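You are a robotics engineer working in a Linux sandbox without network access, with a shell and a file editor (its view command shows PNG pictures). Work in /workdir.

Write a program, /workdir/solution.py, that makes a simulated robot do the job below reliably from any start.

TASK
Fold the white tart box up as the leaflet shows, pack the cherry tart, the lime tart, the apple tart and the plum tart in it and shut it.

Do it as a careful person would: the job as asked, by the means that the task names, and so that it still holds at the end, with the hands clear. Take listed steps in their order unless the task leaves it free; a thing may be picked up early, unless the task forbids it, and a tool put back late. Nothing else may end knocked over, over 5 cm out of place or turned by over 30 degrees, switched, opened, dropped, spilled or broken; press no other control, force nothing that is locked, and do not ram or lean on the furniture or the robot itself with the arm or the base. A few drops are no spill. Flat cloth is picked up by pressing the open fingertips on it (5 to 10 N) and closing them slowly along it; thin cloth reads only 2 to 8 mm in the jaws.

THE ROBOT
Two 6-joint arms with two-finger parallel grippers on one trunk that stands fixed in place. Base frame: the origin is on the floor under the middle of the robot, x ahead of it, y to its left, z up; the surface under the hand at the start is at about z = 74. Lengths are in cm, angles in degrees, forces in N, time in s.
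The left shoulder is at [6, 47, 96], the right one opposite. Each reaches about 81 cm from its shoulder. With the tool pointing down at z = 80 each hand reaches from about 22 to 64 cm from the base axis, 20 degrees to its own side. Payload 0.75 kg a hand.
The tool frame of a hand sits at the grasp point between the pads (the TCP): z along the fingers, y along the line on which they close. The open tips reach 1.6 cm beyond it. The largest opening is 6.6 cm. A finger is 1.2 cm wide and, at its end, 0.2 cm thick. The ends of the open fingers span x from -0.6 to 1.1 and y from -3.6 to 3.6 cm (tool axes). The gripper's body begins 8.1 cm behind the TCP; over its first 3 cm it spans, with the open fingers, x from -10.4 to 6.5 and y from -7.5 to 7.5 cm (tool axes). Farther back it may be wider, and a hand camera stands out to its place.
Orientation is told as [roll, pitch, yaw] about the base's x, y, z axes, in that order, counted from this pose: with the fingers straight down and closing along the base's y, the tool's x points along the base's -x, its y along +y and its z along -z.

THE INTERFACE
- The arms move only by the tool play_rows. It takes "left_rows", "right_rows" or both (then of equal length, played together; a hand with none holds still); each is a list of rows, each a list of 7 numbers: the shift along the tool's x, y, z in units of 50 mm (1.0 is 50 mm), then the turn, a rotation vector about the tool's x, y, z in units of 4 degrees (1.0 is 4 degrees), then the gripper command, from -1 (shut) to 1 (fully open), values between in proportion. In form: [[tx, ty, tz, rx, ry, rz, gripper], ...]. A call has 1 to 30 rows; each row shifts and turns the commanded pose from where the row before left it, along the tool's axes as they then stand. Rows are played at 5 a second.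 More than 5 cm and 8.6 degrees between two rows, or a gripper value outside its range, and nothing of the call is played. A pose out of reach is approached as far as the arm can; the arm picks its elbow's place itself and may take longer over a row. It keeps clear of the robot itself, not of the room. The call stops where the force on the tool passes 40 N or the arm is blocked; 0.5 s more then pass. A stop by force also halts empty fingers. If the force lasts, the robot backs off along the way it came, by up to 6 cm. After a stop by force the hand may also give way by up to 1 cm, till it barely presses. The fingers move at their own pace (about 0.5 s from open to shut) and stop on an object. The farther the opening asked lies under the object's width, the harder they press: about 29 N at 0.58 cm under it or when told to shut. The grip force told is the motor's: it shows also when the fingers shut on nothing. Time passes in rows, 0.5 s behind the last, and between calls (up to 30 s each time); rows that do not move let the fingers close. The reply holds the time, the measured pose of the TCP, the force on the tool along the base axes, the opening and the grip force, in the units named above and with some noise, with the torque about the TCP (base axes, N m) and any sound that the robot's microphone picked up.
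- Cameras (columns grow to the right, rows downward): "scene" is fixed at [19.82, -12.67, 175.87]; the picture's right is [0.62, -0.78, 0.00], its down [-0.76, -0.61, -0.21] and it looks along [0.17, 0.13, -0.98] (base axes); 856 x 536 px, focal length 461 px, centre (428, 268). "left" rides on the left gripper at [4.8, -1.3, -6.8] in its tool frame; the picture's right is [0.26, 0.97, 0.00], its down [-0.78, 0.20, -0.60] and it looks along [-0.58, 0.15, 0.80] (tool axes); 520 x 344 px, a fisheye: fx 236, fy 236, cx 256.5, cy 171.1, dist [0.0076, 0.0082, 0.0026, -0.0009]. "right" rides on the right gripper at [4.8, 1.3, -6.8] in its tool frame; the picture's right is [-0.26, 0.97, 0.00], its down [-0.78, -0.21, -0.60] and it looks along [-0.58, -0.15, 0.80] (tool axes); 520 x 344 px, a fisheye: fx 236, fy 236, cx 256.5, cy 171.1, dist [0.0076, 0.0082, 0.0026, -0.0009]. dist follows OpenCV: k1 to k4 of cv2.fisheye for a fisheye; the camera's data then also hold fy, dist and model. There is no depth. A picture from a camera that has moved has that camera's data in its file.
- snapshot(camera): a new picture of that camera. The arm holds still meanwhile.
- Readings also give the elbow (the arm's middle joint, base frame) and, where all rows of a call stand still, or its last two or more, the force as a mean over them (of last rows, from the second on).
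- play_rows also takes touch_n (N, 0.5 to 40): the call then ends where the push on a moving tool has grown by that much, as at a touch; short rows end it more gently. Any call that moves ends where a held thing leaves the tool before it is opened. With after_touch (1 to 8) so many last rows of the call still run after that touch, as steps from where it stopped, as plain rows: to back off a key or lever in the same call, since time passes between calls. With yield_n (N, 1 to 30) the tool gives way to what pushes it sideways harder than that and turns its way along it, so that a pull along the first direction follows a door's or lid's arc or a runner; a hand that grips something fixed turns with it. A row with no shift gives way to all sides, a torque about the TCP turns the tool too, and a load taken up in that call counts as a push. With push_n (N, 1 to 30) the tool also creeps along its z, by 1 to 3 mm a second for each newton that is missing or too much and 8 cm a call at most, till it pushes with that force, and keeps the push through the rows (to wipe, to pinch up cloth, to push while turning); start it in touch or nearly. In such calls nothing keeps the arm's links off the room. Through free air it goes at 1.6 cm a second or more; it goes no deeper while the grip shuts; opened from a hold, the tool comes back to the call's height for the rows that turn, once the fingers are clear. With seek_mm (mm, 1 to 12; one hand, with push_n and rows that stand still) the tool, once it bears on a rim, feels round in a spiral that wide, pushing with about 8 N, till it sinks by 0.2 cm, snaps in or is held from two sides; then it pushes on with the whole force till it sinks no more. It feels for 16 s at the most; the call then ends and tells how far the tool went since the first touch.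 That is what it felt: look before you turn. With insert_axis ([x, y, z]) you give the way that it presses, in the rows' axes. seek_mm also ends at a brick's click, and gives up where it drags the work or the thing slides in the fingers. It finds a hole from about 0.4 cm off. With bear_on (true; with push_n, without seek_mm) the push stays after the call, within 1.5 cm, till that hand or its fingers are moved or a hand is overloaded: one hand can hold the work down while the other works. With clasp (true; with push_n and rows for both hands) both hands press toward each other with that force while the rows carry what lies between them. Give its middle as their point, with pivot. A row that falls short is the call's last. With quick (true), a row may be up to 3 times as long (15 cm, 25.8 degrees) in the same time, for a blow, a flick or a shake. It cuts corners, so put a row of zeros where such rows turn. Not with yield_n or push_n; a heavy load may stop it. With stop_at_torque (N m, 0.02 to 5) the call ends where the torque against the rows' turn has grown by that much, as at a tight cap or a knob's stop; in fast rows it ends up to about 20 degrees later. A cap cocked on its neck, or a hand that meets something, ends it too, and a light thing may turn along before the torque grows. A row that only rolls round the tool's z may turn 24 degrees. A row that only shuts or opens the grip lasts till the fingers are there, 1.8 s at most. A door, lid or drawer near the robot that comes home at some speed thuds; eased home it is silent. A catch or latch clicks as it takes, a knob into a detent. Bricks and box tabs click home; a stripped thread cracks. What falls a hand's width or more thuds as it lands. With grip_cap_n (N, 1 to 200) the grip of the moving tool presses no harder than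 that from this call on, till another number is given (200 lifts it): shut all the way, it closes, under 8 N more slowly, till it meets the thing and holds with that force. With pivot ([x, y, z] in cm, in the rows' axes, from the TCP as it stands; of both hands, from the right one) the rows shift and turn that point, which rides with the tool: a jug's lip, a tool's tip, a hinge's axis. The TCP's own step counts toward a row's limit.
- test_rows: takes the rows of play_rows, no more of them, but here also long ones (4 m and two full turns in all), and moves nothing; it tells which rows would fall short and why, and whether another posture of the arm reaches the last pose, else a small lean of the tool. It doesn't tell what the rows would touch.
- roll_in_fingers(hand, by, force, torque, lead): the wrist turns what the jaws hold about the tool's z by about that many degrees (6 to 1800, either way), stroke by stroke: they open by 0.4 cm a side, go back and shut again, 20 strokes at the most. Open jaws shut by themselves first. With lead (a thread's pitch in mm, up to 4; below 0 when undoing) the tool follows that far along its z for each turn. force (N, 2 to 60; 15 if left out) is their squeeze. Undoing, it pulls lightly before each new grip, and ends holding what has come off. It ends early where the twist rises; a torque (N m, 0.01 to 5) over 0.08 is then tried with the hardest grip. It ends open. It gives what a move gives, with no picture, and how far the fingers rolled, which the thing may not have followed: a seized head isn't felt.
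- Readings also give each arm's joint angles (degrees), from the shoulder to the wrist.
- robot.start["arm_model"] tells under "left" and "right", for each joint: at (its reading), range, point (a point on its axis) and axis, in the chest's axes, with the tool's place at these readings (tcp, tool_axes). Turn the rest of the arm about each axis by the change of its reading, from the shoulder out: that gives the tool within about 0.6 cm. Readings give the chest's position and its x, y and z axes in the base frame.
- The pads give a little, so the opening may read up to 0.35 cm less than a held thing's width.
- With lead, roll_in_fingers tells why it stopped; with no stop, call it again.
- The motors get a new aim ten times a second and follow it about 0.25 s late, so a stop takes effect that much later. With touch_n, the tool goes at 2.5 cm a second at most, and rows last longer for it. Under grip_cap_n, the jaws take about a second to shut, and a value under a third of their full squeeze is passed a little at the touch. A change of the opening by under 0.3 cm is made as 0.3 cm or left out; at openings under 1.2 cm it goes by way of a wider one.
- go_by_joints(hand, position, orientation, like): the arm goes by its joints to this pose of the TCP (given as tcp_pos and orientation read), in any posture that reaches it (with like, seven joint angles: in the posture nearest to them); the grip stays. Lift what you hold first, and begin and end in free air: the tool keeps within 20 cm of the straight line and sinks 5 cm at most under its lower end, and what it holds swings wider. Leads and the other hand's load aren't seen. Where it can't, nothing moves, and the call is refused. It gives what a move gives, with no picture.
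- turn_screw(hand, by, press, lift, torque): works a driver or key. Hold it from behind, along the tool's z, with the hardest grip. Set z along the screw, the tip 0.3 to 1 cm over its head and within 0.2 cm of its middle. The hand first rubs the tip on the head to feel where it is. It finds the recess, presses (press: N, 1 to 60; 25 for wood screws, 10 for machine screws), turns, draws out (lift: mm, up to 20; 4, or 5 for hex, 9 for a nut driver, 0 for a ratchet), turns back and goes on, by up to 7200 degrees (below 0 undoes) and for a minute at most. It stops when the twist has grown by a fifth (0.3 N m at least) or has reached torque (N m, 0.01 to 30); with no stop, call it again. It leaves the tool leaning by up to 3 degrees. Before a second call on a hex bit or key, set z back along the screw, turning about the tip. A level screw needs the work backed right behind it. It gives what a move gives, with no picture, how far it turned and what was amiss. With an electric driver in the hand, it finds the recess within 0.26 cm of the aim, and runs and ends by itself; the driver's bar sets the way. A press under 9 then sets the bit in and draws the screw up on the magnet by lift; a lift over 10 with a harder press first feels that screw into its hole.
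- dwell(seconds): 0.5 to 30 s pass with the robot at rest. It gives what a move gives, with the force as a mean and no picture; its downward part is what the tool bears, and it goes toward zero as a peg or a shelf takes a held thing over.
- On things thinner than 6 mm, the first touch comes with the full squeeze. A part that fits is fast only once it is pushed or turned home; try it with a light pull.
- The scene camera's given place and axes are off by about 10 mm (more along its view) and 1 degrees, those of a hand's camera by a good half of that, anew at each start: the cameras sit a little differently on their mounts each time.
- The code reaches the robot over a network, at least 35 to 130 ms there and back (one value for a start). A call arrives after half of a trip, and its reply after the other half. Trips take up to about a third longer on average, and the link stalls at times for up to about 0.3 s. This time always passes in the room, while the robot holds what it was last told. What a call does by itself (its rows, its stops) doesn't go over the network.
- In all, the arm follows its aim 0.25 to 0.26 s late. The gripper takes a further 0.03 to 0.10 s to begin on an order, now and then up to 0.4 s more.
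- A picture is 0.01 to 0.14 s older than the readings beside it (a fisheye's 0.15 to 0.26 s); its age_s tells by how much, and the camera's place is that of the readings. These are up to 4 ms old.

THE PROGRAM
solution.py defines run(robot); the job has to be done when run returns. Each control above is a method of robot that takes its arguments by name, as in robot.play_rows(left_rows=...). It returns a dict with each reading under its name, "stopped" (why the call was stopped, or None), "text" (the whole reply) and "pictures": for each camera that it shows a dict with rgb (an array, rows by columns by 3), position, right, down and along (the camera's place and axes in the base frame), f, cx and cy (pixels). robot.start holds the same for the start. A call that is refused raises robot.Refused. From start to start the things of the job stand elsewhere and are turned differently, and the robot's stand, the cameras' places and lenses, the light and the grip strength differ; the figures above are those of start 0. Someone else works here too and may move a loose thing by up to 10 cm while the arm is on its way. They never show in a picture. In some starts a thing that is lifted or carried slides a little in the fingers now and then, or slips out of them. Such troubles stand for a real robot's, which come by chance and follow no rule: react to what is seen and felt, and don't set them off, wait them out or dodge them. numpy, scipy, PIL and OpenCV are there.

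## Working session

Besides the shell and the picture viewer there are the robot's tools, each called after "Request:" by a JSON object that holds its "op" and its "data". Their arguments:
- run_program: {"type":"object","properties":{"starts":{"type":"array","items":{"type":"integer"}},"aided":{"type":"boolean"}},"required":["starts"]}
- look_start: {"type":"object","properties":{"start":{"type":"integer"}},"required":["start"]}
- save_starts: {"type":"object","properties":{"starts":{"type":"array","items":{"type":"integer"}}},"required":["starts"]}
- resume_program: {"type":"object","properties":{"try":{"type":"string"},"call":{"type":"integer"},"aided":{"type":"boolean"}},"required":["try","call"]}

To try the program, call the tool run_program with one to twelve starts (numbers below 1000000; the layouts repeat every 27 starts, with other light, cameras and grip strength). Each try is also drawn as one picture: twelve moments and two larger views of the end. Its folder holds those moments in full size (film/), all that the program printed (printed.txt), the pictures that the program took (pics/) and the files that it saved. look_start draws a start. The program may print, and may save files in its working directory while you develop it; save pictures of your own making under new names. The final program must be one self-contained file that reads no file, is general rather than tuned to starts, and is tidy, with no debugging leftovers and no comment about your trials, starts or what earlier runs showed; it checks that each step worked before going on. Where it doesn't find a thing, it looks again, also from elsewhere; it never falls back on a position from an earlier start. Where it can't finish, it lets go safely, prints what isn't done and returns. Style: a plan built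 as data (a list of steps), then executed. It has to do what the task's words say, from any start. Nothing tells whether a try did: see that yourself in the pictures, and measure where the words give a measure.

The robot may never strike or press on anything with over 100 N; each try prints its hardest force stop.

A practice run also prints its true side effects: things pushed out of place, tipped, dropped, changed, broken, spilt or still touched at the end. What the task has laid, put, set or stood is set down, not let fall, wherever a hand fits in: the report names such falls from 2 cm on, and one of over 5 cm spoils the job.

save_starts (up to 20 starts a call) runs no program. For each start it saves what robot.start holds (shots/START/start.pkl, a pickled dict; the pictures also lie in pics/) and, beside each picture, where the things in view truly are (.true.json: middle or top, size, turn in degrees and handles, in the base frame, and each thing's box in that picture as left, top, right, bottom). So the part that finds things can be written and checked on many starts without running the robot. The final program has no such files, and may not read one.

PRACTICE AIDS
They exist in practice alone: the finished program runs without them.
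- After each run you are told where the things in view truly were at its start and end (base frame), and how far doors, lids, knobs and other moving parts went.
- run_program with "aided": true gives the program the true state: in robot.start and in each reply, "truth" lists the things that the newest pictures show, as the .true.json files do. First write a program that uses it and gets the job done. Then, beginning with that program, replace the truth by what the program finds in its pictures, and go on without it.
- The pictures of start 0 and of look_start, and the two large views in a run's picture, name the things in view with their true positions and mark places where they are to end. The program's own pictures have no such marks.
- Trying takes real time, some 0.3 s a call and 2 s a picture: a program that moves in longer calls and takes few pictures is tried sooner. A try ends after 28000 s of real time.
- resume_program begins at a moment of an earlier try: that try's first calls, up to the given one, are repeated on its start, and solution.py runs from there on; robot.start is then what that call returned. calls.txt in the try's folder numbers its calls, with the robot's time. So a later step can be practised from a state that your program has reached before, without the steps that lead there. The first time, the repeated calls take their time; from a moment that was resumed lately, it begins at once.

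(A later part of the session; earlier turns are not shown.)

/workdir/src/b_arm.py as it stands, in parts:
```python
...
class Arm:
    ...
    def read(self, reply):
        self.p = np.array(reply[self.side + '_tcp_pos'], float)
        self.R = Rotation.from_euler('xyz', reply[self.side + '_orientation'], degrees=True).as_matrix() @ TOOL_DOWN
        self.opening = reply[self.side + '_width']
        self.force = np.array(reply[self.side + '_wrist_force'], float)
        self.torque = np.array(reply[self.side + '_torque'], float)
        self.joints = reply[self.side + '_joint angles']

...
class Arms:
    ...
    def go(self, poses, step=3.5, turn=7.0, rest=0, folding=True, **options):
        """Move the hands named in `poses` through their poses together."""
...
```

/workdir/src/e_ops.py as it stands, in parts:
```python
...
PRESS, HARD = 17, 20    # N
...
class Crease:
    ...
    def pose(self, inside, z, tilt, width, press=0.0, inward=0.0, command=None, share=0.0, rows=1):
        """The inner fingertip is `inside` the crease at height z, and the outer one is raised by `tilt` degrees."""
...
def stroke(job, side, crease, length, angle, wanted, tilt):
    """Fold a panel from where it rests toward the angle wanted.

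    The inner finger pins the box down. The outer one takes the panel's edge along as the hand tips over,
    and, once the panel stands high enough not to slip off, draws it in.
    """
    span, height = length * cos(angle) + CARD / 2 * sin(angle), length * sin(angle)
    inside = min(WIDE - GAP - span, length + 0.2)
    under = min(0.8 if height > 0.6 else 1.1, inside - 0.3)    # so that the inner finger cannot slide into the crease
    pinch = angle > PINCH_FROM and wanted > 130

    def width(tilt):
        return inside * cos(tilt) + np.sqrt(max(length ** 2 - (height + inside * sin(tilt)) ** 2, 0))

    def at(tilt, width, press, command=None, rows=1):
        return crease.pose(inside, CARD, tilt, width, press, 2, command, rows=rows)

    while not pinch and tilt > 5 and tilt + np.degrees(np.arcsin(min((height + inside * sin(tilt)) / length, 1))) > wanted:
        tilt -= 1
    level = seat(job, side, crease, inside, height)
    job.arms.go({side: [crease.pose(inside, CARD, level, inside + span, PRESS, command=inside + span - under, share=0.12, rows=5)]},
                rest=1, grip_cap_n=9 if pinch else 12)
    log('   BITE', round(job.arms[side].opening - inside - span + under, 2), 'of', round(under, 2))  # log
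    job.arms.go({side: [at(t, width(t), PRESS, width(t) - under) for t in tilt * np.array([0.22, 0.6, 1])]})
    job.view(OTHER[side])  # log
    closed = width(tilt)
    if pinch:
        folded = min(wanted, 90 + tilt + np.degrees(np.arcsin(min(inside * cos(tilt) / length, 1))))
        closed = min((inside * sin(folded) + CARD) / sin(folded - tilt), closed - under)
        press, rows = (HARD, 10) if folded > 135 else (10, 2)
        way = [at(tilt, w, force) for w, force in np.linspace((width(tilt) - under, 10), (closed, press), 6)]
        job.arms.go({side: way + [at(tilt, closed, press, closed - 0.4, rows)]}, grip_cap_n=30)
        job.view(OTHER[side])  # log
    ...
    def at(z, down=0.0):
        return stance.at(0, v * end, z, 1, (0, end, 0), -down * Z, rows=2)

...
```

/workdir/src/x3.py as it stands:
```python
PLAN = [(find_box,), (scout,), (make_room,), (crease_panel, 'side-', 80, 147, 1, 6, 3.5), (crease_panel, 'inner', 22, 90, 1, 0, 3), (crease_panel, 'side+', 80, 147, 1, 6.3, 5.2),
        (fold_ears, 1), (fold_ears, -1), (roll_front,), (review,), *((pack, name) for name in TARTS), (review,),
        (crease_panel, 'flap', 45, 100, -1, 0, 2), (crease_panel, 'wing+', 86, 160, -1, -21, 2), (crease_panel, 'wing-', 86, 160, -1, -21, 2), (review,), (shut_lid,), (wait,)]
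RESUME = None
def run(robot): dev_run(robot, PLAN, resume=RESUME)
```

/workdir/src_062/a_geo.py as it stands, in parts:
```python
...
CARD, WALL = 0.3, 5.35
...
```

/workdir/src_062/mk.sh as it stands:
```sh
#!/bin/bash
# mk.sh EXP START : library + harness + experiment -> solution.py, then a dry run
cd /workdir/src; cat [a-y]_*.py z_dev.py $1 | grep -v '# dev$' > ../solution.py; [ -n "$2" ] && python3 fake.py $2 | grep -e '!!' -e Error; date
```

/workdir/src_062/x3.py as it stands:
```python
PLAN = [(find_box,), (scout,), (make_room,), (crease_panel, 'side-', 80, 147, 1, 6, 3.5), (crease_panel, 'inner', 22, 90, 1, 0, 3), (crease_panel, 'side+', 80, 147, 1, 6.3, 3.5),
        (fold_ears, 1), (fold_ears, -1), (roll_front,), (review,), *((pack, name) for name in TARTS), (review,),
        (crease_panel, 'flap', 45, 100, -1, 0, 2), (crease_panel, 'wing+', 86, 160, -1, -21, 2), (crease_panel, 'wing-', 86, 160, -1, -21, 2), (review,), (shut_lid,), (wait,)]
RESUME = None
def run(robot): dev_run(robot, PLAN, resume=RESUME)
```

Request:
{"op": "run_program", "data": {"starts": [2,8,22,20,17,25], "aided": true}}

```text
start 2: the program ran to its end; ended at 179 s after 131 calls; force stops 0; side effects: none; picture: runs/068_start2/film.png
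truly, at the start (base frame, cm): white tart box middle [48.3, 7.0, 74.1], turned 149.0 degrees; cherry tart middle [48.7, 32.5, 74.9], turned 16.0 degrees; white tart box inside top [48.2, 6.9, 74.3], turned 149.0 degrees; lime tart middle [35.6, -31.1, 74.9], turned 121.0 degrees; apple tart middle [61.1, 36.8, 74.9], turned 121.0 degrees; plum tart middle [62.8, -27.5, 74.9], turned -142.0 degrees; white tart box right side middle [39.1, 12.5, 74.1], turned to -0.0 degrees (shut 90.0, open 0.0); white tart box right front ear middle [44.6, 21.7, 74.1], turned to -0.0 degrees (shut 90.0, open 0.0); white tart box right back ear middle [33.6, 3.3, 74.1], turned to 0.0 degrees (shut 90.0, open 0.0); white tart box front wall middle [53.8, 16.2, 74.1], turned to -0.0 degrees (shut 90.0, open 0.0); white tart box wall top middle [55.3, 18.7, 74.1], turned to -0.0 degrees (shut 90.0, open 0.0); white tart box right lid wing middle [29.1, -6.3, 74.1], turned to 0.0 degrees (shut 90.0, open 0.0); white tart box inner wall middle [56.7, 21.1, 74.1], turned to -0.0 degrees (shut 90.0, open 0.0); white tart box lid middle [37.6, -11.0, 74.1], turned to 0.0 degrees (shut 90.0, open 0.0); white tart box back wall middle [42.8, -2.2, 74.1], turned to -0.0 degrees (shut 90.0, open 0.0); white tart box lid flap middle [32.6, -19.3, 74.1], turned to 0.0 degrees (shut 90.0, open 0.0)
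truly, at the end (base frame, cm): white tart box middle [40.5, 1.9, 74.2], turned 177.0 degrees; cherry tart middle [48.7, 32.5, 74.9], turned 16.0 degrees; white tart box inside top [40.5, 1.7, 74.3], turned 177.0 degrees; lime tart middle [56.1, -33.1, 74.9], turned 121.0 degrees; apple tart middle [61.1, 36.8, 74.9], turned 121.0 degrees; plum tart middle [62.8, -27.5, 74.9], turned -142.0 degrees; white tart box lid middle [39.3, -19.0, 74.1], turned to 0.0 degrees (shut 90.0, open 0.0); white tart box left lid wing middle [48.6, -19.9, 75.2], turned to 30.9 degrees (shut 90.0, open 0.0); white tart box back wall middle [39.9, -8.8, 74.2], turned to -0.0 degrees (shut 90.0, open 0.0); white tart box lid flap middle [38.7, -28.7, 74.2], turned to 0.3 degrees (shut 90.0, open 0.0); white tart box left back ear middle [50.3, -9.4, 75.2], turned to -0.0 degrees (shut 90.0, open 0.0); white tart box right lid wing middle [29.6, -18.8, 74.2], turned to 0.5 degrees (shut 90.0, open 0.0); white tart box right back ear middle [29.2, -8.2, 74.2], turned to 0.2 degrees (shut 90.0, open 0.0); white tart box left side middle [51.0, 1.3, 75.2], turned to 25.2 degrees (shut 90.0, open 0.0); white tart box right side middle [29.8, 2.5, 74.2], turned to 0.1 degrees (shut 90.0, open 0.0); white tart box right front ear middle [30.4, 13.2, 74.2], turned to 0.1 degrees (shut 90.0, open 0.0)
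truly, parts that move: white tart box right side turns from 90 (shut) to 0 (open) degrees: -0 at the start, -0 to 0.1 on the way, 0.1 at the end; white tart box right front ear turns from 90 (shut) to 0 (open) degrees: -0 at the start, -0 to 0.1 on the way, 0.1 at the end; white tart box right back ear turns from 90 (shut) to 0 (open) degrees: 0 at the start, 0 to 0.2 on the way, 0.2 at the end; white tart box front wall turns from 90 (shut) to 0 (open) degrees: -0 at the start, -0 to 0.1 on the way, 0 at the end; white tart box wall top turns from 90 (shut) to 0 (open) degrees: -0 at the start, -0 to 0.8 on the way, 0.8 at the end; white tart box right lid wing turns from 90 (shut) to 0 (open) degrees: 0 at the start, 0 to 0.5 on the way, 0.5 at the end; white tart box inner wall turns from 90 (shut) to 0 (open) degrees: -0 at the start, -0 to -0 on the way, -0 at the end; white tart box lid turns from 90 (shut) to 0 (open) degrees: 0 at the start, 0 to 0.1 on the way, 0 at the end

start 8: the program ran to its end; ended at 188 s after 152 calls; force stops 0; side effects: none; picture: runs/068_start8/film.png
truly, at the start (base frame, cm): white tart box middle [51.2, 0.2, 74.1], turned 175.0 degrees; cherry tart middle [36.0, 28.2, 74.9], turned 167.0 degrees; white tart box inside top [51.2, 0.1, 74.3], turned 175.0 degrees; lime tart middle [65.6, -33.4, 74.9], turned 61.0 degrees; apple tart middle [47.0, 25.3, 74.9], turned -4.0 degrees; plum tart middle [38.6, -37.9, 74.9], turned 130.0 degrees; white tart box right front ear middle [41.5, 11.9, 74.1], turned to -0.0 degrees (shut 90.0, open 0.0); white tart box right side middle [40.6, 1.1, 74.1], turned to -0.0 degrees (shut 90.0, open 0.0); white tart box wall top middle [52.4, 13.8, 74.1], turned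 to -0.0 degrees (shut 90.0, open 0.0); white tart box front wall middle [52.2, 10.9, 74.1], turned to -0.0 degrees (shut 90.0, open 0.0); white tart box inner wall middle [52.7, 16.6, 74.1], turned to -0.0 degrees (shut 90.0, open 0.0); white tart box right back ear middle [39.7, -9.5, 74.1], turned to 0.0 degrees (shut 90.0, open 0.0); white tart box right lid wing middle [39.8, -20.1, 74.1], turned to 0.0 degrees (shut 90.0, open 0.0); drain bung middle [46.8, 37.0, 77.1], turned -90.0 degrees; white tart box back wall middle [50.3, -10.5, 74.1], turned to -0.0 degrees (shut 90.0, open 0.0); white tart box lid middle [49.4, -20.6, 74.1], turned to 0.0 degrees (shut 90.0, open 0.0)
truly, at the end (base frame, cm): white tart box middle [40.8, 1.6, 74.2], turned 174.0 degrees; cherry tart middle [36.0, 28.2, 74.9], turned 167.0 degrees; white tart box inside top [40.8, 1.5, 74.3], turned 174.0 degrees; lime tart middle [65.6, -33.4, 74.9], turned 61.0 degrees; apple tart middle [46.5, 29.6, 74.9], turned -5.0 degrees; plum tart middle [38.6, -37.9, 74.9], turned 130.0 degrees; white tart box lid middle [38.6, -19.2, 74.1], turned to 0.0 degrees (shut 90.0, open 0.0); white tart box left lid wing middle [48.1, -20.5, 74.6], turned to 14.5 degrees (shut 90.0, open 0.0); white tart box back wall middle [39.7, -9.0, 74.2], turned to -0.0 degrees (shut 90.0, open 0.0); white tart box lid flap middle [37.6, -28.9, 74.2], turned to 0.6 degrees (shut 90.0, open 0.0); white tart box left back ear middle [50.2, -10.1, 75.1], turned to 0.0 degrees (shut 90.0, open 0.0); white tart box right lid wing middle [29.0, -18.5, 74.2], turned to 0.6 degrees (shut 90.0, open 0.0); white tart box right back ear middle [29.1, -7.8, 74.2], turned to 0.1 degrees (shut 90.0, open 0.0); hand wheel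 middle [35.3, 39.8, 75.7], turned -90.0 degrees; white tart box left side middle [51.3, 0.5, 75.1], turned to 20.9 degrees (shut 90.0, open 0.0); drain bung middle [46.8, 37.0, 77.1], turned -90.0 degrees
truly, parts that move: white tart box right front ear turns from 90 (shut) to 0 (open) degrees: -0 at the start, -0 to 0.2 on the way, 0.2 at the end; white tart box right side turns from 90 (shut) to 0 (open) degrees: -0 at the start, -0 to 0.2 on the way, 0.2 at the end; white tart box wall top turns from 90 (shut) to 0 (open) degrees: -0 at the start, -0 to 0.7 on the way, 0.6 at the end; white tart box front wall turns from 90 (shut) to 0 (open) degrees: -0 at the start, -0 to 0.6 on the way, 0 at the end; white tart box inner wall turns from 90 (shut) to 0 (open) degrees: -0 at the start, -0 to -0 on the way, -0 at the end; white tart box right back ear turns from 90 (shut) to 0 (open) degrees: 0 at the start, 0 to 0.1 on the way, 0.1 at the end; white tart box right lid wing turns from 90 (shut) to 0 (open) degrees: 0 at the start, 0 to 0.6 on the way, 0.6 at the end; white tart box back wall turns from 90 (shut) to 0 (open) degrees: -0 at the start, -0.4 to -0 on the way, -0 at the end

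start 22: the program ran to its end; ended at 169 s after 136 calls; force stops 0; side effects: none; picture: runs/068_start22/film.png
truly, at the start (base frame, cm): white tart box middle [46.3, 5.7, 74.1], turned 170.0 degrees; cherry tart middle [41.0, 32.1, 74.9], turned 102.0 degrees; white tart box inside top [46.3, 5.5, 74.3], turned 170.0 degrees; lime tart middle [35.1, -39.2, 74.9], turned 178.0 degrees; apple tart middle [66.5, 24.3, 74.9], turned 15.0 degrees; plum tart middle [37.0, -30.1, 74.9], turned 27.0 degrees; white tart box lid flap middle [41.1, -24.5, 74.1], turned to 0.0 degrees (shut 90.0, open 0.0); white tart box right lid wing middle [33.2, -13.6, 74.1], turned to 0.0 degrees (shut 90.0, open 0.0); white tart box lid middle [42.7, -14.9, 74.1], turned to 0.0 degrees (shut 90.0, open 0.0); white tart box right front ear middle [37.6, 18.1, 74.1], turned to -0.0 degrees (shut 90.0, open 0.0); white tart box left lid wing middle [52.2, -16.9, 74.1], turned to 0.0 degrees (shut 90.0, open 0.0); white tart box wall top middle [48.7, 19.1, 74.1], turned to -0.0 degrees (shut 90.0, open 0.0); white tart box front wall middle [48.2, 16.2, 74.1], turned to -0.0 degrees (shut 90.0, open 0.0); white tart box back wall middle [44.5, -4.9, 74.1], turned to -0.0 degrees (shut 90.0, open 0.0); white tart box inner wall middle [49.2, 21.9, 74.1], turned to -0.0 degrees (shut 90.0, open 0.0); white tart box right back ear middle [34.0, -3.0, 74.1], turned to 0.0 degrees (shut 90.0, open 0.0)
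truly, at the end (base frame, cm): white tart box middle [40.8, 2.0, 74.2], turned 177.0 degrees; cherry tart middle [41.0, 32.1, 74.9], turned 102.0 degrees; white tart box inside top [40.8, 1.9, 74.3], turned 177.0 degrees; lime tart middle [35.1, -39.2, 74.9], turned 178.0 degrees; apple tart middle [66.5, 24.3, 74.9], turned 15.0 degrees; plum tart middle [44.3, -37.0, 74.9], turned 26.0 degrees; white tart box lid middle [39.6, -18.9, 74.1], turned to 0.0 degrees (shut 90.0, open 0.0); white tart box left lid wing middle [48.9, -19.7, 75.2], turned to 31.3 degrees (shut 90.0, open 0.0); white tart box back wall middle [40.2, -8.7, 74.2], turned to -0.0 degrees (shut 90.0, open 0.0); white tart box lid flap middle [39.0, -28.6, 74.2], turned to 0.3 degrees (shut 90.0, open 0.0); white tart box left back ear middle [50.7, -9.2, 75.1], turned to -0.0 degrees (shut 90.0, open 0.0); white tart box right lid wing middle [29.9, -18.6, 74.2], turned to 0.5 degrees (shut 90.0, open 0.0); white tart box right back ear middle [29.5, -8.0, 74.2], turned to 0.1 degrees (shut 90.0, open 0.0); white tart box left side middle [51.3, 1.4, 75.1], turned to 22.2 degrees (shut 90.0, open 0.0); white tart box right side middle [30.1, 2.6, 74.2], turned to 0.1 degrees (shut 90.0, open 0.0); hand wheel middle [40.3, 44.8, 75.7], turned -90.0 degrees
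truly, parts that move: white tart box lid flap turns from 90 (shut) to 0 (open) degrees: 0 at the start, 0 to 0.3 on the way, 0.3 at the end; white tart box right lid wing turns from 90 (shut) to 0 (open) degrees: 0 at the start, 0 to 0.5 on the way, 0.5 at the end; white tart box lid turns from 90 (shut) to 0 (open) degrees: 0 at the start, 0 to 0.1 on the way, 0 at the end; white tart box right front ear turns from 90 (shut) to 0 (open) degrees: -0 at the start, -0 to 0.1 on the way, 0.1 at the end; white tart box left lid wing turns from 90 (shut) to 0 (open) degrees: 0 at the start, 0 to 65.1 on the way, 31.3 at the end; white tart box wall top turns from 90 (shut) to 0 (open) degrees: -0 at the start, -0 to 0.4 on the way, 0.3 at the end; white tart box front wall turns from 90 (shut) to 0 (open) degrees: -0 at the start, -0 to 0.6 on the way, -0 at the end; white tart box back wall turns from 90 (shut) to 0 (open) degrees: -0 at the start, -0.1 to -0 on the way, -0 at the end

start 20: the program ran to its end; ended at 165 s after 129 calls; force stops 0; side effects: none; picture: runs/068_start20/film.png
truly, at the start (base frame, cm): white tart box middle [49.4, 2.0, 74.1], turned -169.0 degrees; cherry tart middle [42.7, 28.0, 74.9], turned 85.0 degrees; white tart box inside top [49.4, 1.8, 74.3], turned -169.0 degrees; lime tart middle [42.7, -32.8, 74.9], turned -76.0 degrees; apple tart middle [53.8, 28.4, 74.9], turned 61.0 degrees; plum tart middle [63.2, -37.6, 74.9], turned -53.0 degrees; white tart box right front ear middle [36.9, 10.6, 74.1], turned to -0.0 degrees (shut 90.0, open 0.0); white tart box right side middle [38.8, 0.0, 74.1], turned to 0.0 degrees (shut 90.0, open 0.0); white tart box front wall middle [47.4, 12.5, 74.1],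 turned to -0.0 degrees (shut 90.0, open 0.0); white tart box wall top middle [46.9, 15.4, 74.1], turned to -0.0 degrees (shut 90.0, open 0.0); white tart box inner wall middle [46.4, 18.2, 74.1], turned to -0.0 degrees (shut 90.0, open 0.0); white tart box right back ear middle [40.8, -10.5, 74.1], turned to 0.0 degrees (shut 90.0, open 0.0); white tart box right lid wing middle [43.8, -20.7, 74.1], turned to 0.0 degrees (shut 90.0, open 0.0); white tart box back wall middle [51.3, -8.6, 74.1], turned to -0.0 degrees (shut 90.0, open 0.0); white tart box left front ear middle [57.9, 14.5, 74.1], turned to -0.0 degrees (shut 90.0, open 0.0); white tart box lid middle [53.2, -18.6, 74.1], turned to 0.0 degrees (shut 90.0, open 0.0)
truly, at the end (base frame, cm): white tart box middle [39.4, 1.6, 74.2], turned 176.0 degrees; cherry tart middle [42.7, 28.0, 74.9], turned 85.0 degrees; white tart box inside top [39.4, 1.5, 74.3], turned 176.0 degrees; lime tart middle [42.4, -36.9, 74.9], turned -77.0 degrees; apple tart middle [53.8, 28.4, 74.9], turned 61.0 degrees; plum tart middle [63.2, -37.6, 74.9], turned -53.0 degrees; white tart box lid middle [37.8, -19.2, 74.1], turned to 0.0 degrees (shut 90.0, open 0.0); white tart box left lid wing middle [47.1, -20.3, 75.1], turned to 29.1 degrees (shut 90.0, open 0.0); white tart box back wall middle [38.5, -9.1, 74.2], turned to -0.0 degrees (shut 90.0, open 0.0); white tart box lid flap middle [37.0, -28.9, 74.2], turned to 0.5 degrees (shut 90.0, open 0.0); white tart box left back ear middle [49.1, -9.8, 75.0], turned to 0.1 degrees (shut 90.0, open 0.0); white tart box right lid wing middle [28.1, -18.8, 74.2], turned to 0.2 degrees (shut 90.0, open 0.0); white tart box right back ear middle [27.9, -8.2, 74.2], turned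 to -0.0 degrees (shut 90.0, open 0.0); white tart box left side middle [49.9, 0.8, 75.0], turned to 18.4 degrees (shut 90.0, open 0.0); white tart box right side middle [28.7, 2.5, 74.2], turned to 0.1 degrees (shut 90.0, open 0.0); white tart box right front ear middle [29.5, 13.2, 74.2], turned to 0.0 degrees (shut 90.0, open 0.0)
truly, parts that move: white tart box right front ear turns from 90 (shut) to 0 (open) degrees: -0 at the start, -0 to 0.1 on the way, 0 at the end; white tart box right side turns from 90 (shut) to 0 (open) degrees: 0 at the start, 0 to 0.1 on the way, 0.1 at the end; white tart box front wall turns from 90 (shut) to 0 (open) degrees: -0 at the start, -0 to 0.4 on the way, 0 at the end; white tart box wall top turns from 90 (shut) to 0 (open) degrees: -0 at the start, -0 to 0.7 on the way, 0.6 at the end; white tart box inner wall turns from 90 (shut) to 0 (open) degrees: -0 at the start, -0 to -0 on the way, -0 at the end; white tart box right back ear turns from 90 (shut) to 0 (open) degrees: 0 at the start, 0 to 0 on the way, -0 at the end; white tart box right lid wing turns from 90 (shut) to 0 (open) degrees: 0 at the start, 0 to 0.2 on the way, 0.2 at the end; white tart box back wall turns from 90 (shut) to 0 (open) degrees: -0 at the start, -0.1 to -0 on the way, -0 at the end

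start 17: the program ran to its end; ended at 151 s after 114 calls; force stops 0; side effects: none; picture: runs/068_start17/film.png
truly, at the start (base frame, cm): white tart box middle [44.5, 0.0, 74.1], turned 155.0 degrees; cherry tart middle [48.8, 28.7, 74.9], turned -80.0 degrees; white tart box inside top [44.4, -0.1, 74.3], turned 155.0 degrees; lime tart middle [54.1, -28.2, 74.9], turned -105.0 degrees; apple tart middle [65.3, 17.1, 74.9], turned 54.0 degrees; plum tart middle [65.5, -23.4, 74.9], turned -49.0 degrees; white tart box right lid wing middle [26.9, -15.3, 74.1], turned to 0.0 degrees (shut 90.0, open 0.0); white tart box lid middle [35.8, -19.0, 74.1], turned to -0.0 degrees (shut 90.0, open 0.0); white tart box back wall middle [40.0, -9.7, 74.1], turned to -0.0 degrees (shut 90.0, open 0.0); white tart box right back ear middle [30.3, -5.3, 74.1], turned to 0.0 degrees (shut 90.0, open 0.0); white tart box lid flap middle [31.8, -27.9, 74.1], turned to 0.0 degrees (shut 90.0, open 0.0); white tart box right side middle [34.7, 4.5, 74.1], turned to -0.0 degrees (shut 90.0, open 0.0); white tart box left lid wing middle [44.5, -23.3, 74.1], turned to 0.0 degrees (shut 90.0, open 0.0); white tart box right front ear middle [39.2, 14.2, 74.1], turned to -0.0 degrees (shut 90.0, open 0.0); white tart box left back ear middle [49.8, -14.1, 74.1], turned to 0.0 degrees (shut 90.0, open 0.0); white tart box front wall middle [48.9, 9.8, 74.1], turned to -0.0 degrees (shut 90.0, open 0.0)
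truly, at the end (base frame, cm): white tart box middle [40.2, 1.8, 74.2], turned 177.0 degrees; cherry tart middle [48.8, 28.7, 74.9], turned -80.0 degrees; white tart box inside top [40.2, 1.6, 74.3], turned 177.0 degrees; lime tart middle [58.3, -30.0, 74.9], turned -103.0 degrees; apple tart middle [65.3, 17.1, 74.9], turned 54.0 degrees; plum tart middle [65.5, -23.4, 74.9], turned -49.0 degrees; white tart box lid middle [39.2, -19.1, 74.1], turned to 0.0 degrees (shut 90.0, open 0.0); white tart box left lid wing middle [48.6, -19.9, 75.1], turned to 29.4 degrees (shut 90.0, open 0.0); white tart box back wall middle [39.7, -8.9, 74.2], turned to -0.0 degrees (shut 90.0, open 0.0); white tart box lid flap middle [38.7, -28.8, 74.2], turned to 0.4 degrees (shut 90.0, open 0.0); white tart box left back ear middle [50.3, -9.4, 74.7], turned to 0.0 degrees (shut 90.0, open 0.0); white tart box right lid wing middle [29.5, -19.0, 74.2], turned to 0.7 degrees (shut 90.0, open 0.0); white tart box right back ear middle [29.0, -8.4, 74.2], turned to 0.1 degrees (shut 90.0, open 0.0); white tart box left side middle [50.8, 1.3, 74.7], turned to 12.8 degrees (shut 90.0, open 0.0); white tart box right side middle [29.5, 2.3, 74.2], turned to 0.1 degrees (shut 90.0, open 0.0); hand wheel middle [40.3, 44.8, 75.7], turned -90.0 degrees
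truly, parts that move: white tart box right lid wing turns from 90 (shut) to 0 (open) degrees: 0 at the start, 0 to 0.7 on the way, 0.7 at the end; white tart box lid turns from 90 (shut) to 0 (open) degrees: -0 at the start, -0 to 0.1 on the way, 0 at the end; white tart box back wall turns from 90 (shut) to 0 (open) degrees: -0 at the start, -0.1 to -0 on the way, -0 at the end; white tart box right back ear turns from 90 (shut) to 0 (open) degrees: 0 at the start, 0 to 0.1 on the way, 0.1 at the end; white tart box lid flap turns from 90 (shut) to 0 (open) degrees: 0 at the start, 0 to 0.4 on the way, 0.4 at the end; white tart box right side turns from 90 (shut) to 0 (open) degrees: -0 at the start, -0 to 0.1 on the way, 0.1 at the end; white tart box left lid wing turns from 90 (shut) to 0 (open) degrees: 0 at the start, 0 to 65.6 on the way, 29.4 at the end; white tart box right front ear turns from 90 (shut) to 0 (open) degrees: -0 at the start, -0 to 0.1 on the way, 0.1 at the end

start 25: the program ran to its end; ended at 217 s after 160 calls; force stops 0; side effects: none; picture: runs/068_start25/film.png
truly, at the start (base frame, cm): white tart box middle [42.2, -8.0, 74.1], turned -148.0 degrees; cherry tart middle [36.2, 24.1, 74.9], turned 113.0 degrees; white tart box inside top [42.3, -8.1, 74.3], turned -148.0 degrees; lime tart middle [34.6, -35.3, 74.9], turned -97.0 degrees; apple tart middle [57.0, 22.7, 74.9], turned -1.0 degrees; plum tart middle [51.3, -39.9, 74.9], turned 74.0 degrees; white tart box right back ear middle [38.8, -22.7, 74.1], turned to 0.0 degrees (shut 90.0, open 0.0); white tart box right side middle [33.1, -13.7, 74.1], turned to -0.0 degrees (shut 90.0, open 0.0); white tart box back wall middle [47.9, -17.0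, 74.1], turned to -0.0 degrees (shut 90.0, open 0.0); white tart box right lid wing middle [45.3, -31.1, 74.1], turned to 0.0 degrees (shut 90.0, open 0.0); white tart box inner wall middle [33.4, 6.0, 74.1], turned to -0.0 degrees (shut 90.0, open 0.0); white tart box wall top middle [34.9, 3.6, 74.1], turned to -0.0 degrees (shut 90.0, open 0.0); white tart box front wall middle [36.5, 1.1, 74.1], turned to -0.0 degrees (shut 90.0, open 0.0); white tart box lid middle [53.3, -25.7, 74.1], turned to 0.0 degrees (shut 90.0, open 0.0); white tart box right front ear middle [27.4, -4.5, 74.1], turned to -0.0 degrees (shut 90.0, open 0.0); white tart box left front ear middle [45.5, 6.8, 74.1], turned to -0.0 degrees (shut 90.0, open 0.0)
truly, at the end (base frame, cm): white tart box middle [39.9, 1.4, 74.2], turned 179.0 degrees; cherry tart middle [38.0, 29.4, 74.9], turned 128.0 degrees; white tart box inside top [39.9, 1.3, 74.3], turned 179.0 degrees; lime tart middle [36.0, -37.5, 74.9], turned -111.0 degrees; apple tart middle [57.0, 22.7, 74.9], turned -1.0 degrees; plum tart middle [63.7, -38.7, 74.9], turned 119.0 degrees; white tart box lid middle [39.4, -19.5, 74.1], turned to 0.0 degrees (shut 90.0, open 0.0); white tart box left lid wing middle [48.8, -20.0, 75.1], turned to 29.9 degrees (shut 90.0, open 0.0); white tart box back wall middle [39.7, -9.3, 74.2], turned to -0.0 degrees (shut 90.0, open 0.0); white tart box lid flap middle [39.2, -29.2, 74.2], turned to 0.8 degrees (shut 90.0, open 0.0); white tart box left back ear middle [50.2, -9.5, 75.1], turned to 0.2 degrees (shut 90.0, open 0.0); white tart box right lid wing middle [29.8, -19.6, 74.2], turned to 0.8 degrees (shut 90.0, open 0.0); white tart box right back ear middle [29.0, -9.0, 74.2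], turned to 0.0 degrees (shut 90.0, open 0.0); white tart box left side middle [50.4, 1.2, 75.1], turned to 22.0 degrees (shut 90.0, open 0.0); hand wheel middle [35.3, 44.8, 75.7], turned -90.0 degrees; white tart box right side middle [29.2, 1.7, 74.2], turned to 0.3 degrees (shut 90.0, open 0.0)
truly, parts that move: white tart box right back ear turns from 90 (shut) to 0 (open) degrees: 0 at the start, 0 to 0 on the way, 0 at the end; white tart box right side turns from 90 (shut) to 0 (open) degrees: -0 at the start, -0 to 0.3 on the way, 0.3 at the end; white tart box back wall turns from 90 (shut) to 0 (open) degrees: -0 at the start, -0.1 to -0 on the way, -0 at the end; white tart box right lid wing turns from 90 (shut) to 0 (open) degrees: 0 at the start, 0 to 0.8 on the way, 0.8 at the end; white tart box inner wall turns from 90 (shut) to 0 (open) degrees: -0 at the start, -0 to -0 on the way, -0 at the end; white tart box wall top turns from 90 (shut) to 0 (open) degrees: -0 at the start, -0 to 0.7 on the way, 0.7 at the end; white tart box front wall turns from 90 (shut) to 0 (open) degrees: -0 at the start, -0 to 0.3 on the way, -0 at the end; white tart box lid turns from 90 (shut) to 0 (open) degrees: 0 at the start, 0 to 0.1 on the way, 0 at the end
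```

```bash
cd /workdir/src; python3 t38.py 068; grep -h -e FAILED -e RETRY -e '!!' ../runs/068*/log.txt | cut -c1-150 | head -20; for d in ../runs/068*; do echo $d $(grep -e LEVEL -e BITE -e stroke $d/log.txt | awk '/LEVEL/{printf "(%s %s", $2,$3} /BITE/{printf " bite %s) ", $2} /stroke/{printf "lean %s", $3}'); done
```

```text
068_start2 side+:5 side+:24 wing+:4 wing+:29
068_start8 side+:0 side+:2 side+:20 wing+:0 wing+:7 wing+:14
068_start17 side+:12 wing+:4 wing+:28
068_start20 side+:1 side+:18 wing+:4 wing+:27
068_start22 side+:8 side+:21 wing+:0 wing+:6 wing+:31
068_start25 side+:2 side+:21 wing+:1 wing+:29
../runs/068_start17 lean 0(-2.8 0.55 bite 0.57) lean 0(-2.8 0.79 bite 1.2) lean 0(-2.5 0.46 bite 1.26)
../runs/068_start2 lean 0(-2.8 0.83 bite 0.72) lean 0(-2.5 0.61 bite 0.79) lean 0(-2.2 0.41 bite 1.27) lean 0(-2.5 0.67 bite 1.2)
../runs/068_start20 lean 0(-2.8 0.9 bite 0.26) lean 0(-2.5 0.63 bite 0.63) lean 0(-1.9 0.72 bite 1.36) lean 0(-2.2 0.85 bite 1.1)
../runs/068_start22 lean 0(-2.8 0.82 bite 0.55) lean 0(-1.2 -0.04 bite 0.21) lean 0(-2.5 0.57 bite 1.14) lean 0(-2.5 0.36 bite 1.07) lean 0(-2.2 0.43 bite 1.06)
../runs/068_start25 lean 0(-2.8 0.72 bite 0.76) lean 0(-2.8 0.31 bite 0.63) lean 0(-2.2 0.56 bite 1.18) lean 0(-2.5 0.95 bite 1.08)
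../runs/068_start8 lean 0(-2.5 0.49 bite 0.71) lean 0(-2.2 0.43 bite 0.79) lean 0(-2.8 0.78 bite 0.63) lean 0(-2.2 0.67 bite 1.1) lean 0(-2.5 0.95 bite 0.78) lean 0(-1.9 0.62 bite 0.91)
```

```bash
cd /workdir/src; python3 - <<'E'
def sub(f,a,b):
    s=open(f).read(); assert s.count(a)==1,(f,a,s.count(a)); open(f,'w').write(s.replace(a,b))
sub('e_ops.py','''    job.arms.go({side: [at(t, width(t), PRESS, width(t) - under) for t in tilt * np.array([0.22, 0.6, 1])]})
''','''    job.arms.go({side: [at(t, width(t), PRESS, width(t) - under, 3 if flat else 1) for t in tilt * np.array([0.12, 0.3, 0.6, 1])]})
''')
sub('e_ops.py',"under = min(0.8 if height > 0.6 else 1.1, inside - 0.3)","flat = height < 0.6\n    under = min(1.1 if flat else 0.8, inside - 0.3)")
sub('e_ops.py',"return crease.pose(inside, CARD, tilt, width, press, 2, command, rows=rows)","return crease.pose(inside, CARD, tilt, width, press, 3.5 if flat else 2, command, rows=rows)")
E
./mk.sh x3.py 3; cat st.py
```

```text
!! sim time 976.0000000000016
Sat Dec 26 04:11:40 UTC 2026
# st.py RUNPREFIX : one line per step
import sys,re,glob
for d in sorted(glob.glob(f'/workdir/runs/{sys.argv[1]}*')):
    print('==',d.split('/')[-1]); T={}; name=None; out=''; box=''
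    for l in open(d+'/log.txt'):
        if l.startswith('STEP'):
            if out: print(out[:330])
            w=l.split(); name=w[7].strip("[',") if len(w)>7 else None; out=f"{w[1]}@{w[4]} {' '.join(w[6:8]).strip(',')}:".replace("['",'').replace("'",'').replace('crease_panel ','').replace('[]','')
        elif 'TRUTH' in l:
            t=l.split('TRUTH')[1]; i=t.index('{'); T=T|{name:0}|eval(t[i:]) if name and eval(t[i:]) else T; b=eval(t[:i]); box=b or box
        elif 'SEE' in l:
            d=eval(l[l.index('{'):l.index('}')+1]); sh=float(l.split()[-1])
            if name in T or name in d: out+=f" {T.get(name,0):.0f}"+(f"(see {d.get(name,0):.0f})" if abs(d.get(name,0)-T.get(name,0))>4 else '')
            else: out+=' .'
            if sh<.55: out+=f'[share {sh}]'
        elif 'stroke' in l: w=l.split(); out+=f" <{w[2]},{w[3]}>"
        elif 'RETRY' in l or 'FAILED' in l or 'left the tool' in l: out+=' !'+l.strip()[:60] if 'left the tool' not in l else ' ~'
        elif 'heard' in l: out+=' *'+re.search(r'heard[^\'"]*',l)[0][6:46]
        elif 'ASIDE' in l: out+=' '+' '.join(l.split()[1:])
        elif 'SET' in l: out+=' set'
    print(out[:330])
```

Request:
{"op": "run_program", "data": {"starts": [3,5,9,10,11,13,15,18,20,22,23,25], "aided": true}}

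```text
start 3: the program ran to its end; ended at 962 s after 653 calls; force stops 2, the hardest at 43 N; side effects: none; picture: runs/069_start3/film.png
truly, at the start (base frame, cm): white tart box middle [41.6, 5.5, 74.1], turned 166.0 degrees; cherry tart middle [39.0, 33.4, 74.9], turned 62.0 degrees; white tart box inside top [41.5, 5.3, 74.3], turned 166.0 degrees; lime tart middle [47.4, -30.0, 74.9], turned 151.0 degrees; apple tart middle [65.1, 19.4, 74.9], turned 47.0 degrees; plum tart middle [56.6, -31.3, 74.9], turned 171.0 degrees; white tart box right front ear middle [33.8, 18.5, 74.1], turned to -0.0 degrees (shut 90.0, open 0.0); white tart box wall top middle [44.8, 18.7, 74.1], turned to -0.0 degrees (shut 90.0, open 0.0); white tart box front wall middle [44.1, 15.9, 74.1], turned to -0.0 degrees (shut 90.0, open 0.0); white tart box inner wall middle [45.5, 21.5, 74.1], turned to -0.0 degrees (shut 90.0, open 0.0); white tart box lid middle [36.5, -14.8, 74.1], turned to 0.0 degrees (shut 90.0, open 0.0); white tart box right side middle [31.2, 8.1, 74.1], turned to -0.0 degrees (shut 90.0, open 0.0); white tart box right lid wing middle [27.1, -12.8, 74.1], turned to 0.0 degrees (shut 90.0, open 0.0); white tart box back wall middle [39.0, -4.9, 74.1], turned to -0.0 degrees (shut 90.0, open 0.0); white tart box right back ear middle [28.6, -2.3, 74.1], turned to 0.0 degrees (shut 90.0, open 0.0); white tart box lid flap middle [34.2, -24.3, 74.1], turned to 0.0 degrees (shut 90.0, open 0.0)
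truly, at the end (base frame, cm): white tart box inside top [39.8, 2.1, 74.3], turned 178.0 degrees; white tart box wall top middle [40.2, 10.1, 79.3], turned to 88.2 degrees (shut 90.0, open 0.0); white tart box front wall middle [40.2, 10.4, 76.7], turned to 89.4 degrees (shut 90.0, open 0.0); white tart box inner wall middle [40.2, 9.7, 76.8], turned to 91.0 degrees (shut 90.0, open 0.0); white tart box lid flap middle [40.1, 9.3, 76.5], turned to 85.3 degrees (shut 90.0, open 0.0); white tart box lid middle [39.8, 1.6, 78.9], turned to 94.5 degrees (shut 90.0, open 0.0); white tart box right side middle [31.7, 2.6, 76.7], turned to 89.6 degrees (shut 90.0, open 0.0); white tart box right lid wing middle [32.1, 2.1, 77.0], turned to 89.4 degrees (shut 90.0, open 0.0); white tart box left side middle [48.0, 1.9, 76.7], turned to 89.6 degrees (shut 90.0, open 0.0); press spindle middle [47.8, 42.0, 78.3], turned -90.0 degrees; white tart box back wall middle [39.5, -6.0, 76.7], turned to 87.8 degrees (shut 90.0, open 0.0); spindle holder middle [44.8, 42.0, 75.2], turned -90.0 degrees; hand wheel middle [30.3, 44.8, 75.7], turned -90.0 degrees; pressing plate middle [44.8, 53.0, 79.5], turned -90.0 degrees; basket handle middle [50.0, -46.8, 80.6], turned 0.0 degrees; thumb nut middle [34.3, 55.5, 74.7], turned -90.0 degrees
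truly, parts that move: white tart box right front ear turns from 90 (shut) to 0 (open) degrees: -0 at the start, -22.9 to 172 on the way, 89.6 at the end; white tart box wall top turns from 90 (shut) to 0 (open) degrees: -0 at the start, -0 to 89.6 on the way, 88.2 at the end; white tart box front wall turns from 90 (shut) to 0 (open) degrees: -0 at the start, -0.3 to 90.6 on the way, 89.4 at the end; white tart box inner wall turns from 90 (shut) to 0 (open) degrees: -0 at the start, -0 to 126.8 on the way, 91 at the end; white tart box lid turns from 90 (shut) to 0 (open) degrees: 0 at the start, -2.5 to 94.5 on the way, 94.5 at the end; white tart box right side turns from 90 (shut) to 0 (open) degrees: -0 at the start, -0 to 144.9 on the way, 89.6 at the end; white tart box right lid wing turns from 90 (shut) to 0 (open) degrees: 0 at the start, 0 to 161 on the way, 89.4 at the end; white tart box back wall turns from 90 (shut) to 0 (open) degrees: -0 at the start, -0.2 to 90.6 on the way, 87.8 at the end

start 5: the program ran to its end; ended at 988 s after 701 calls; force stops 0; side effects: none; picture: runs/069_start5/film.png
truly, at the start (base frame, cm): white tart box middle [49.7, 1.5, 74.1], turned 170.0 degrees; cherry tart middle [35.5, 21.9, 74.9], turned 87.0 degrees; white tart box inside top [49.7, 1.3, 74.3], turned 170.0 degrees; lime tart middle [37.5, -39.1, 74.9], turned 25.0 degrees; apple tart middle [33.4, 29.9, 74.9], turned 143.0 degrees; plum tart middle [57.5, -40.2, 74.9], turned 137.0 degrees; white tart box right lid wing middle [36.6, -17.8, 74.1], turned to 0.0 degrees (shut 90.0, open 0.0); white tart box right back ear middle [37.4, -7.2, 74.1], turned to 0.0 degrees (shut 90.0, open 0.0); white tart box lid middle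 [46.2, -19.2, 74.1], turned to 0.0 degrees (shut 90.0, open 0.0); white tart box back wall middle [47.9, -9.1, 74.1], turned to -0.0 degrees (shut 90.0, open 0.0); white tart box right side middle [39.2, 3.3, 74.1], turned to -0.0 degrees (shut 90.0, open 0.0); white tart box lid flap middle [44.5, -28.8, 74.1], turned to 0.0 degrees (shut 90.0, open 0.0); white tart box right front ear middle [41.0, 13.9, 74.1], turned to -0.0 degrees (shut 90.0, open 0.0); white tart box left lid wing middle [55.6, -21.1, 74.1], turned to 0.0 degrees (shut 90.0, open 0.0); white tart box left back ear middle [58.5, -10.9, 74.1], turned to 0.0 degrees (shut 90.0, open 0.0); white tart box front wall middle [51.5, 12.0, 74.1], turned to -0.0 degrees (shut 90.0, open 0.0)
truly, at the end (base frame, cm): white tart box wall top middle [39.9, 10.3, 79.3], turned to 84.6 degrees (shut 90.0, open 0.0); white tart box front wall middle [39.9, 10.6, 76.7], turned to 89.5 degrees (shut 90.0, open 0.0); white tart box inner wall middle [39.9, 9.9, 76.8], turned to 94.6 degrees (shut 90.0, open 0.0); white tart box lid middle [40.1, 1.8, 79.0], turned to 94.4 degrees (shut 90.0, open 0.0); white tart box right side middle [31.9, 2.2, 76.7], turned to 89.6 degrees (shut 90.0, open 0.0); white tart box right lid wing middle [32.5, 1.8, 77.0], turned to 91.1 degrees (shut 90.0, open 0.0); white tart box left side middle [48.3, 2.7, 76.7], turned to 89.6 degrees (shut 90.0, open 0.0); hand wheel middle [40.3, 39.8, 75.7], turned -90.0 degrees; white tart box back wall middle [40.3, -5.8, 76.7], turned to 87.8 degrees (shut 90.0, open 0.0); drain bung middle [51.8, 37.0, 77.1], turned -90.0 degrees; spindle holder middle [54.8, 37.0, 75.2], turned -90.0 degrees; press spindle middle [57.8, 37.0, 78.3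], turned -90.0 degrees; thumb nut middle [37.3, 50.5, 74.7], turned -90.0 degrees; thumb nut middle [44.3, 50.5, 74.7], turned -90.0 degrees; pressing plate middle [54.8, 48.0, 79.5], turned -90.0 degrees; tart box leaflet middle [73.4, -19.4, 87.3], turned -92.0 degrees
truly, parts that move: white tart box right lid wing turns from 90 (shut) to 0 (open) degrees: 0 at the start, 0 to 160.3 on the way, 91.1 at the end; white tart box right back ear turns from 90 (shut) to 0 (open) degrees: 0 at the start, -21.2 to 172 on the way, 89.7 at the end; white tart box lid turns from 90 (shut) to 0 (open) degrees: 0 at the start, -0.6 to 94.4 on the way, 94.4 at the end; white tart box back wall turns from 90 (shut) to 0 (open) degrees: -0 at the start, -0.1 to 90.6 on the way, 87.8 at the end; white tart box right side turns from 90 (shut) to 0 (open) degrees: -0 at the start, -0 to 144 on the way, 89.6 at the end; white tart box lid flap turns from 90 (shut) to 0 (open) degrees: 0 at the start, 0 to 119.1 on the way, 85.4 at the end; white tart box right front ear turns from 90 (shut) to 0 (open) degrees: -0 at the start, -21.2 to 172 on the way, 89.6 at the end; white tart box left lid wing turns from 90 (shut) to 0 (open) degrees: 0 at the start, 0 to 162.8 on the way, 91.5 at the end

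start 9: the program ran to its end; ended at 1056 s after 705 calls; force stops 0; side effects: none; picture: runs/069_start9/film.png
truly, at the start (base frame, cm): white tart box middle [42.2, 9.3, 74.1], turned 153.0 degrees; cherry tart middle [38.5, 33.3, 74.9], turned 79.0 degrees; white tart box inside top [42.1, 9.2, 74.3], turned 153.0 degrees; lime tart middle [36.6, -36.9, 74.9], turned -73.0 degrees; apple tart middle [49.7, 30.9, 74.9], turned -56.0 degrees; plum tart middle [64.0, -34.5, 74.9], turned -98.0 degrees; white tart box lid middle [32.6, -9.3, 74.1], turned to 0.0 degrees (shut 90.0, open 0.0); white tart box left lid wing middle [41.1, -14.0, 74.1], turned to 0.0 degrees (shut 90.0, open 0.0); white tart box lid flap middle [28.2, -17.9, 74.1], turned to 0.0 degrees (shut 90.0, open 0.0); white tart box right lid wing middle [23.9, -5.1, 74.1], turned to 0.0 degrees (shut 90.0, open 0.0); white tart box back wall middle [37.3, -0.2, 74.1], turned to -0.0 degrees (shut 90.0, open 0.0); white tart box left back ear middle [46.8, -5.1, 74.1], turned to 0.0 degrees (shut 90.0, open 0.0); white tart box right back ear middle [27.8, 4.8, 74.1], turned to 0.0 degrees (shut 90.0, open 0.0); white tart box right front ear middle [37.6, 23.8, 74.1], turned to -0.0 degrees (shut 90.0, open 0.0); white tart box right side middle [32.7, 14.2, 74.1], turned to -0.0 degrees (shut 90.0, open 0.0); white tart box front wall middle [47.1, 18.9, 74.1], turned to -0.0 degrees (shut 90.0, open 0.0)
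truly, at the end (base frame, cm): white tart box inside top [39.6, 3.0, 74.3], turned -179.0 degrees; white tart box wall top middle [39.5, 11.0, 79.3], turned to 84.0 degrees (shut 90.0, open 0.0); white tart box front wall middle [39.5, 11.3, 76.7], turned to 89.5 degrees (shut 90.0, open 0.0); white tart box inner wall middle [39.5, 10.6, 76.8], turned to 95.1 degrees (shut 90.0, open 0.0); white tart box lid flap middle [39.5, 10.2, 76.5], turned to 85.7 degrees (shut 90.0, open 0.0); white tart box lid middle [39.6, 2.5, 78.9], turned to 94.2 degrees (shut 90.0, open 0.0); white tart box right side middle [31.5, 3.1, 76.7], turned to 89.6 degrees (shut 90.0, open 0.0); white tart box right lid wing middle [31.9, 2.6, 76.9], turned to 89.0 degrees (shut 90.0, open 0.0); white tart box left side middle [47.8, 3.3, 76.7], turned to 89.6 degrees (shut 90.0, open 0.0); white tart box back wall middle [39.7, -5.1, 76.7], turned to 88.2 degrees (shut 90.0, open 0.0); drain bung middle [46.8, 42.0, 77.1], turned -90.0 degrees; hand wheel middle [35.3, 44.8, 75.7], turned -90.0 degrees; press spindle middle [52.8, 42.0, 78.3], turned -90.0 degrees; spindle holder middle [49.8, 42.0, 75.2], turned -90.0 degrees; pressing plate middle [49.8, 53.0, 79.5], turned -90.0 degrees; thumb nut middle [39.3, 55.5, 74.7], turned -90.0 degrees
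truly, parts that move: white tart box lid turns from 90 (shut) to 0 (open) degrees: 0 at the start, -0.4 to 94.2 on the way, 94.2 at the end; white tart box left lid wing turns from 90 (shut) to 0 (open) degrees: 0 at the start, -0.1 to 160.3 on the way, 91.1 at the end; white tart box lid flap turns from 90 (shut) to 0 (open) degrees: 0 at the start, 0 to 114.9 on the way, 85.7 at the end; white tart box right lid wing turns from 90 (shut) to 0 (open) degrees: 0 at the start, 0 to 158.5 on the way, 89 at the end; white tart box back wall turns from 90 (shut) to 0 (open) degrees: -0 at the start, -0.1 to 90.6 on the way, 88.2 at the end; white tart box left back ear turns from 90 (shut) to 0 (open) degrees: 0 at the start, -19.7 to 172 on the way, 92.6 at the end; white tart box right back ear turns from 90 (shut) to 0 (open) degrees: 0 at the start, -30.8 to 172 on the way, 89.7 at the end; white tart box right front ear turns from 90 (shut) to 0 (open) degrees: -0 at the start, -30.9 to 172 on the way, 89.6 at the end

start 10: the program ran to its end; ended at 927 s after 657 calls; force stops 0; side effects: none; picture: runs/069_start10/film.png
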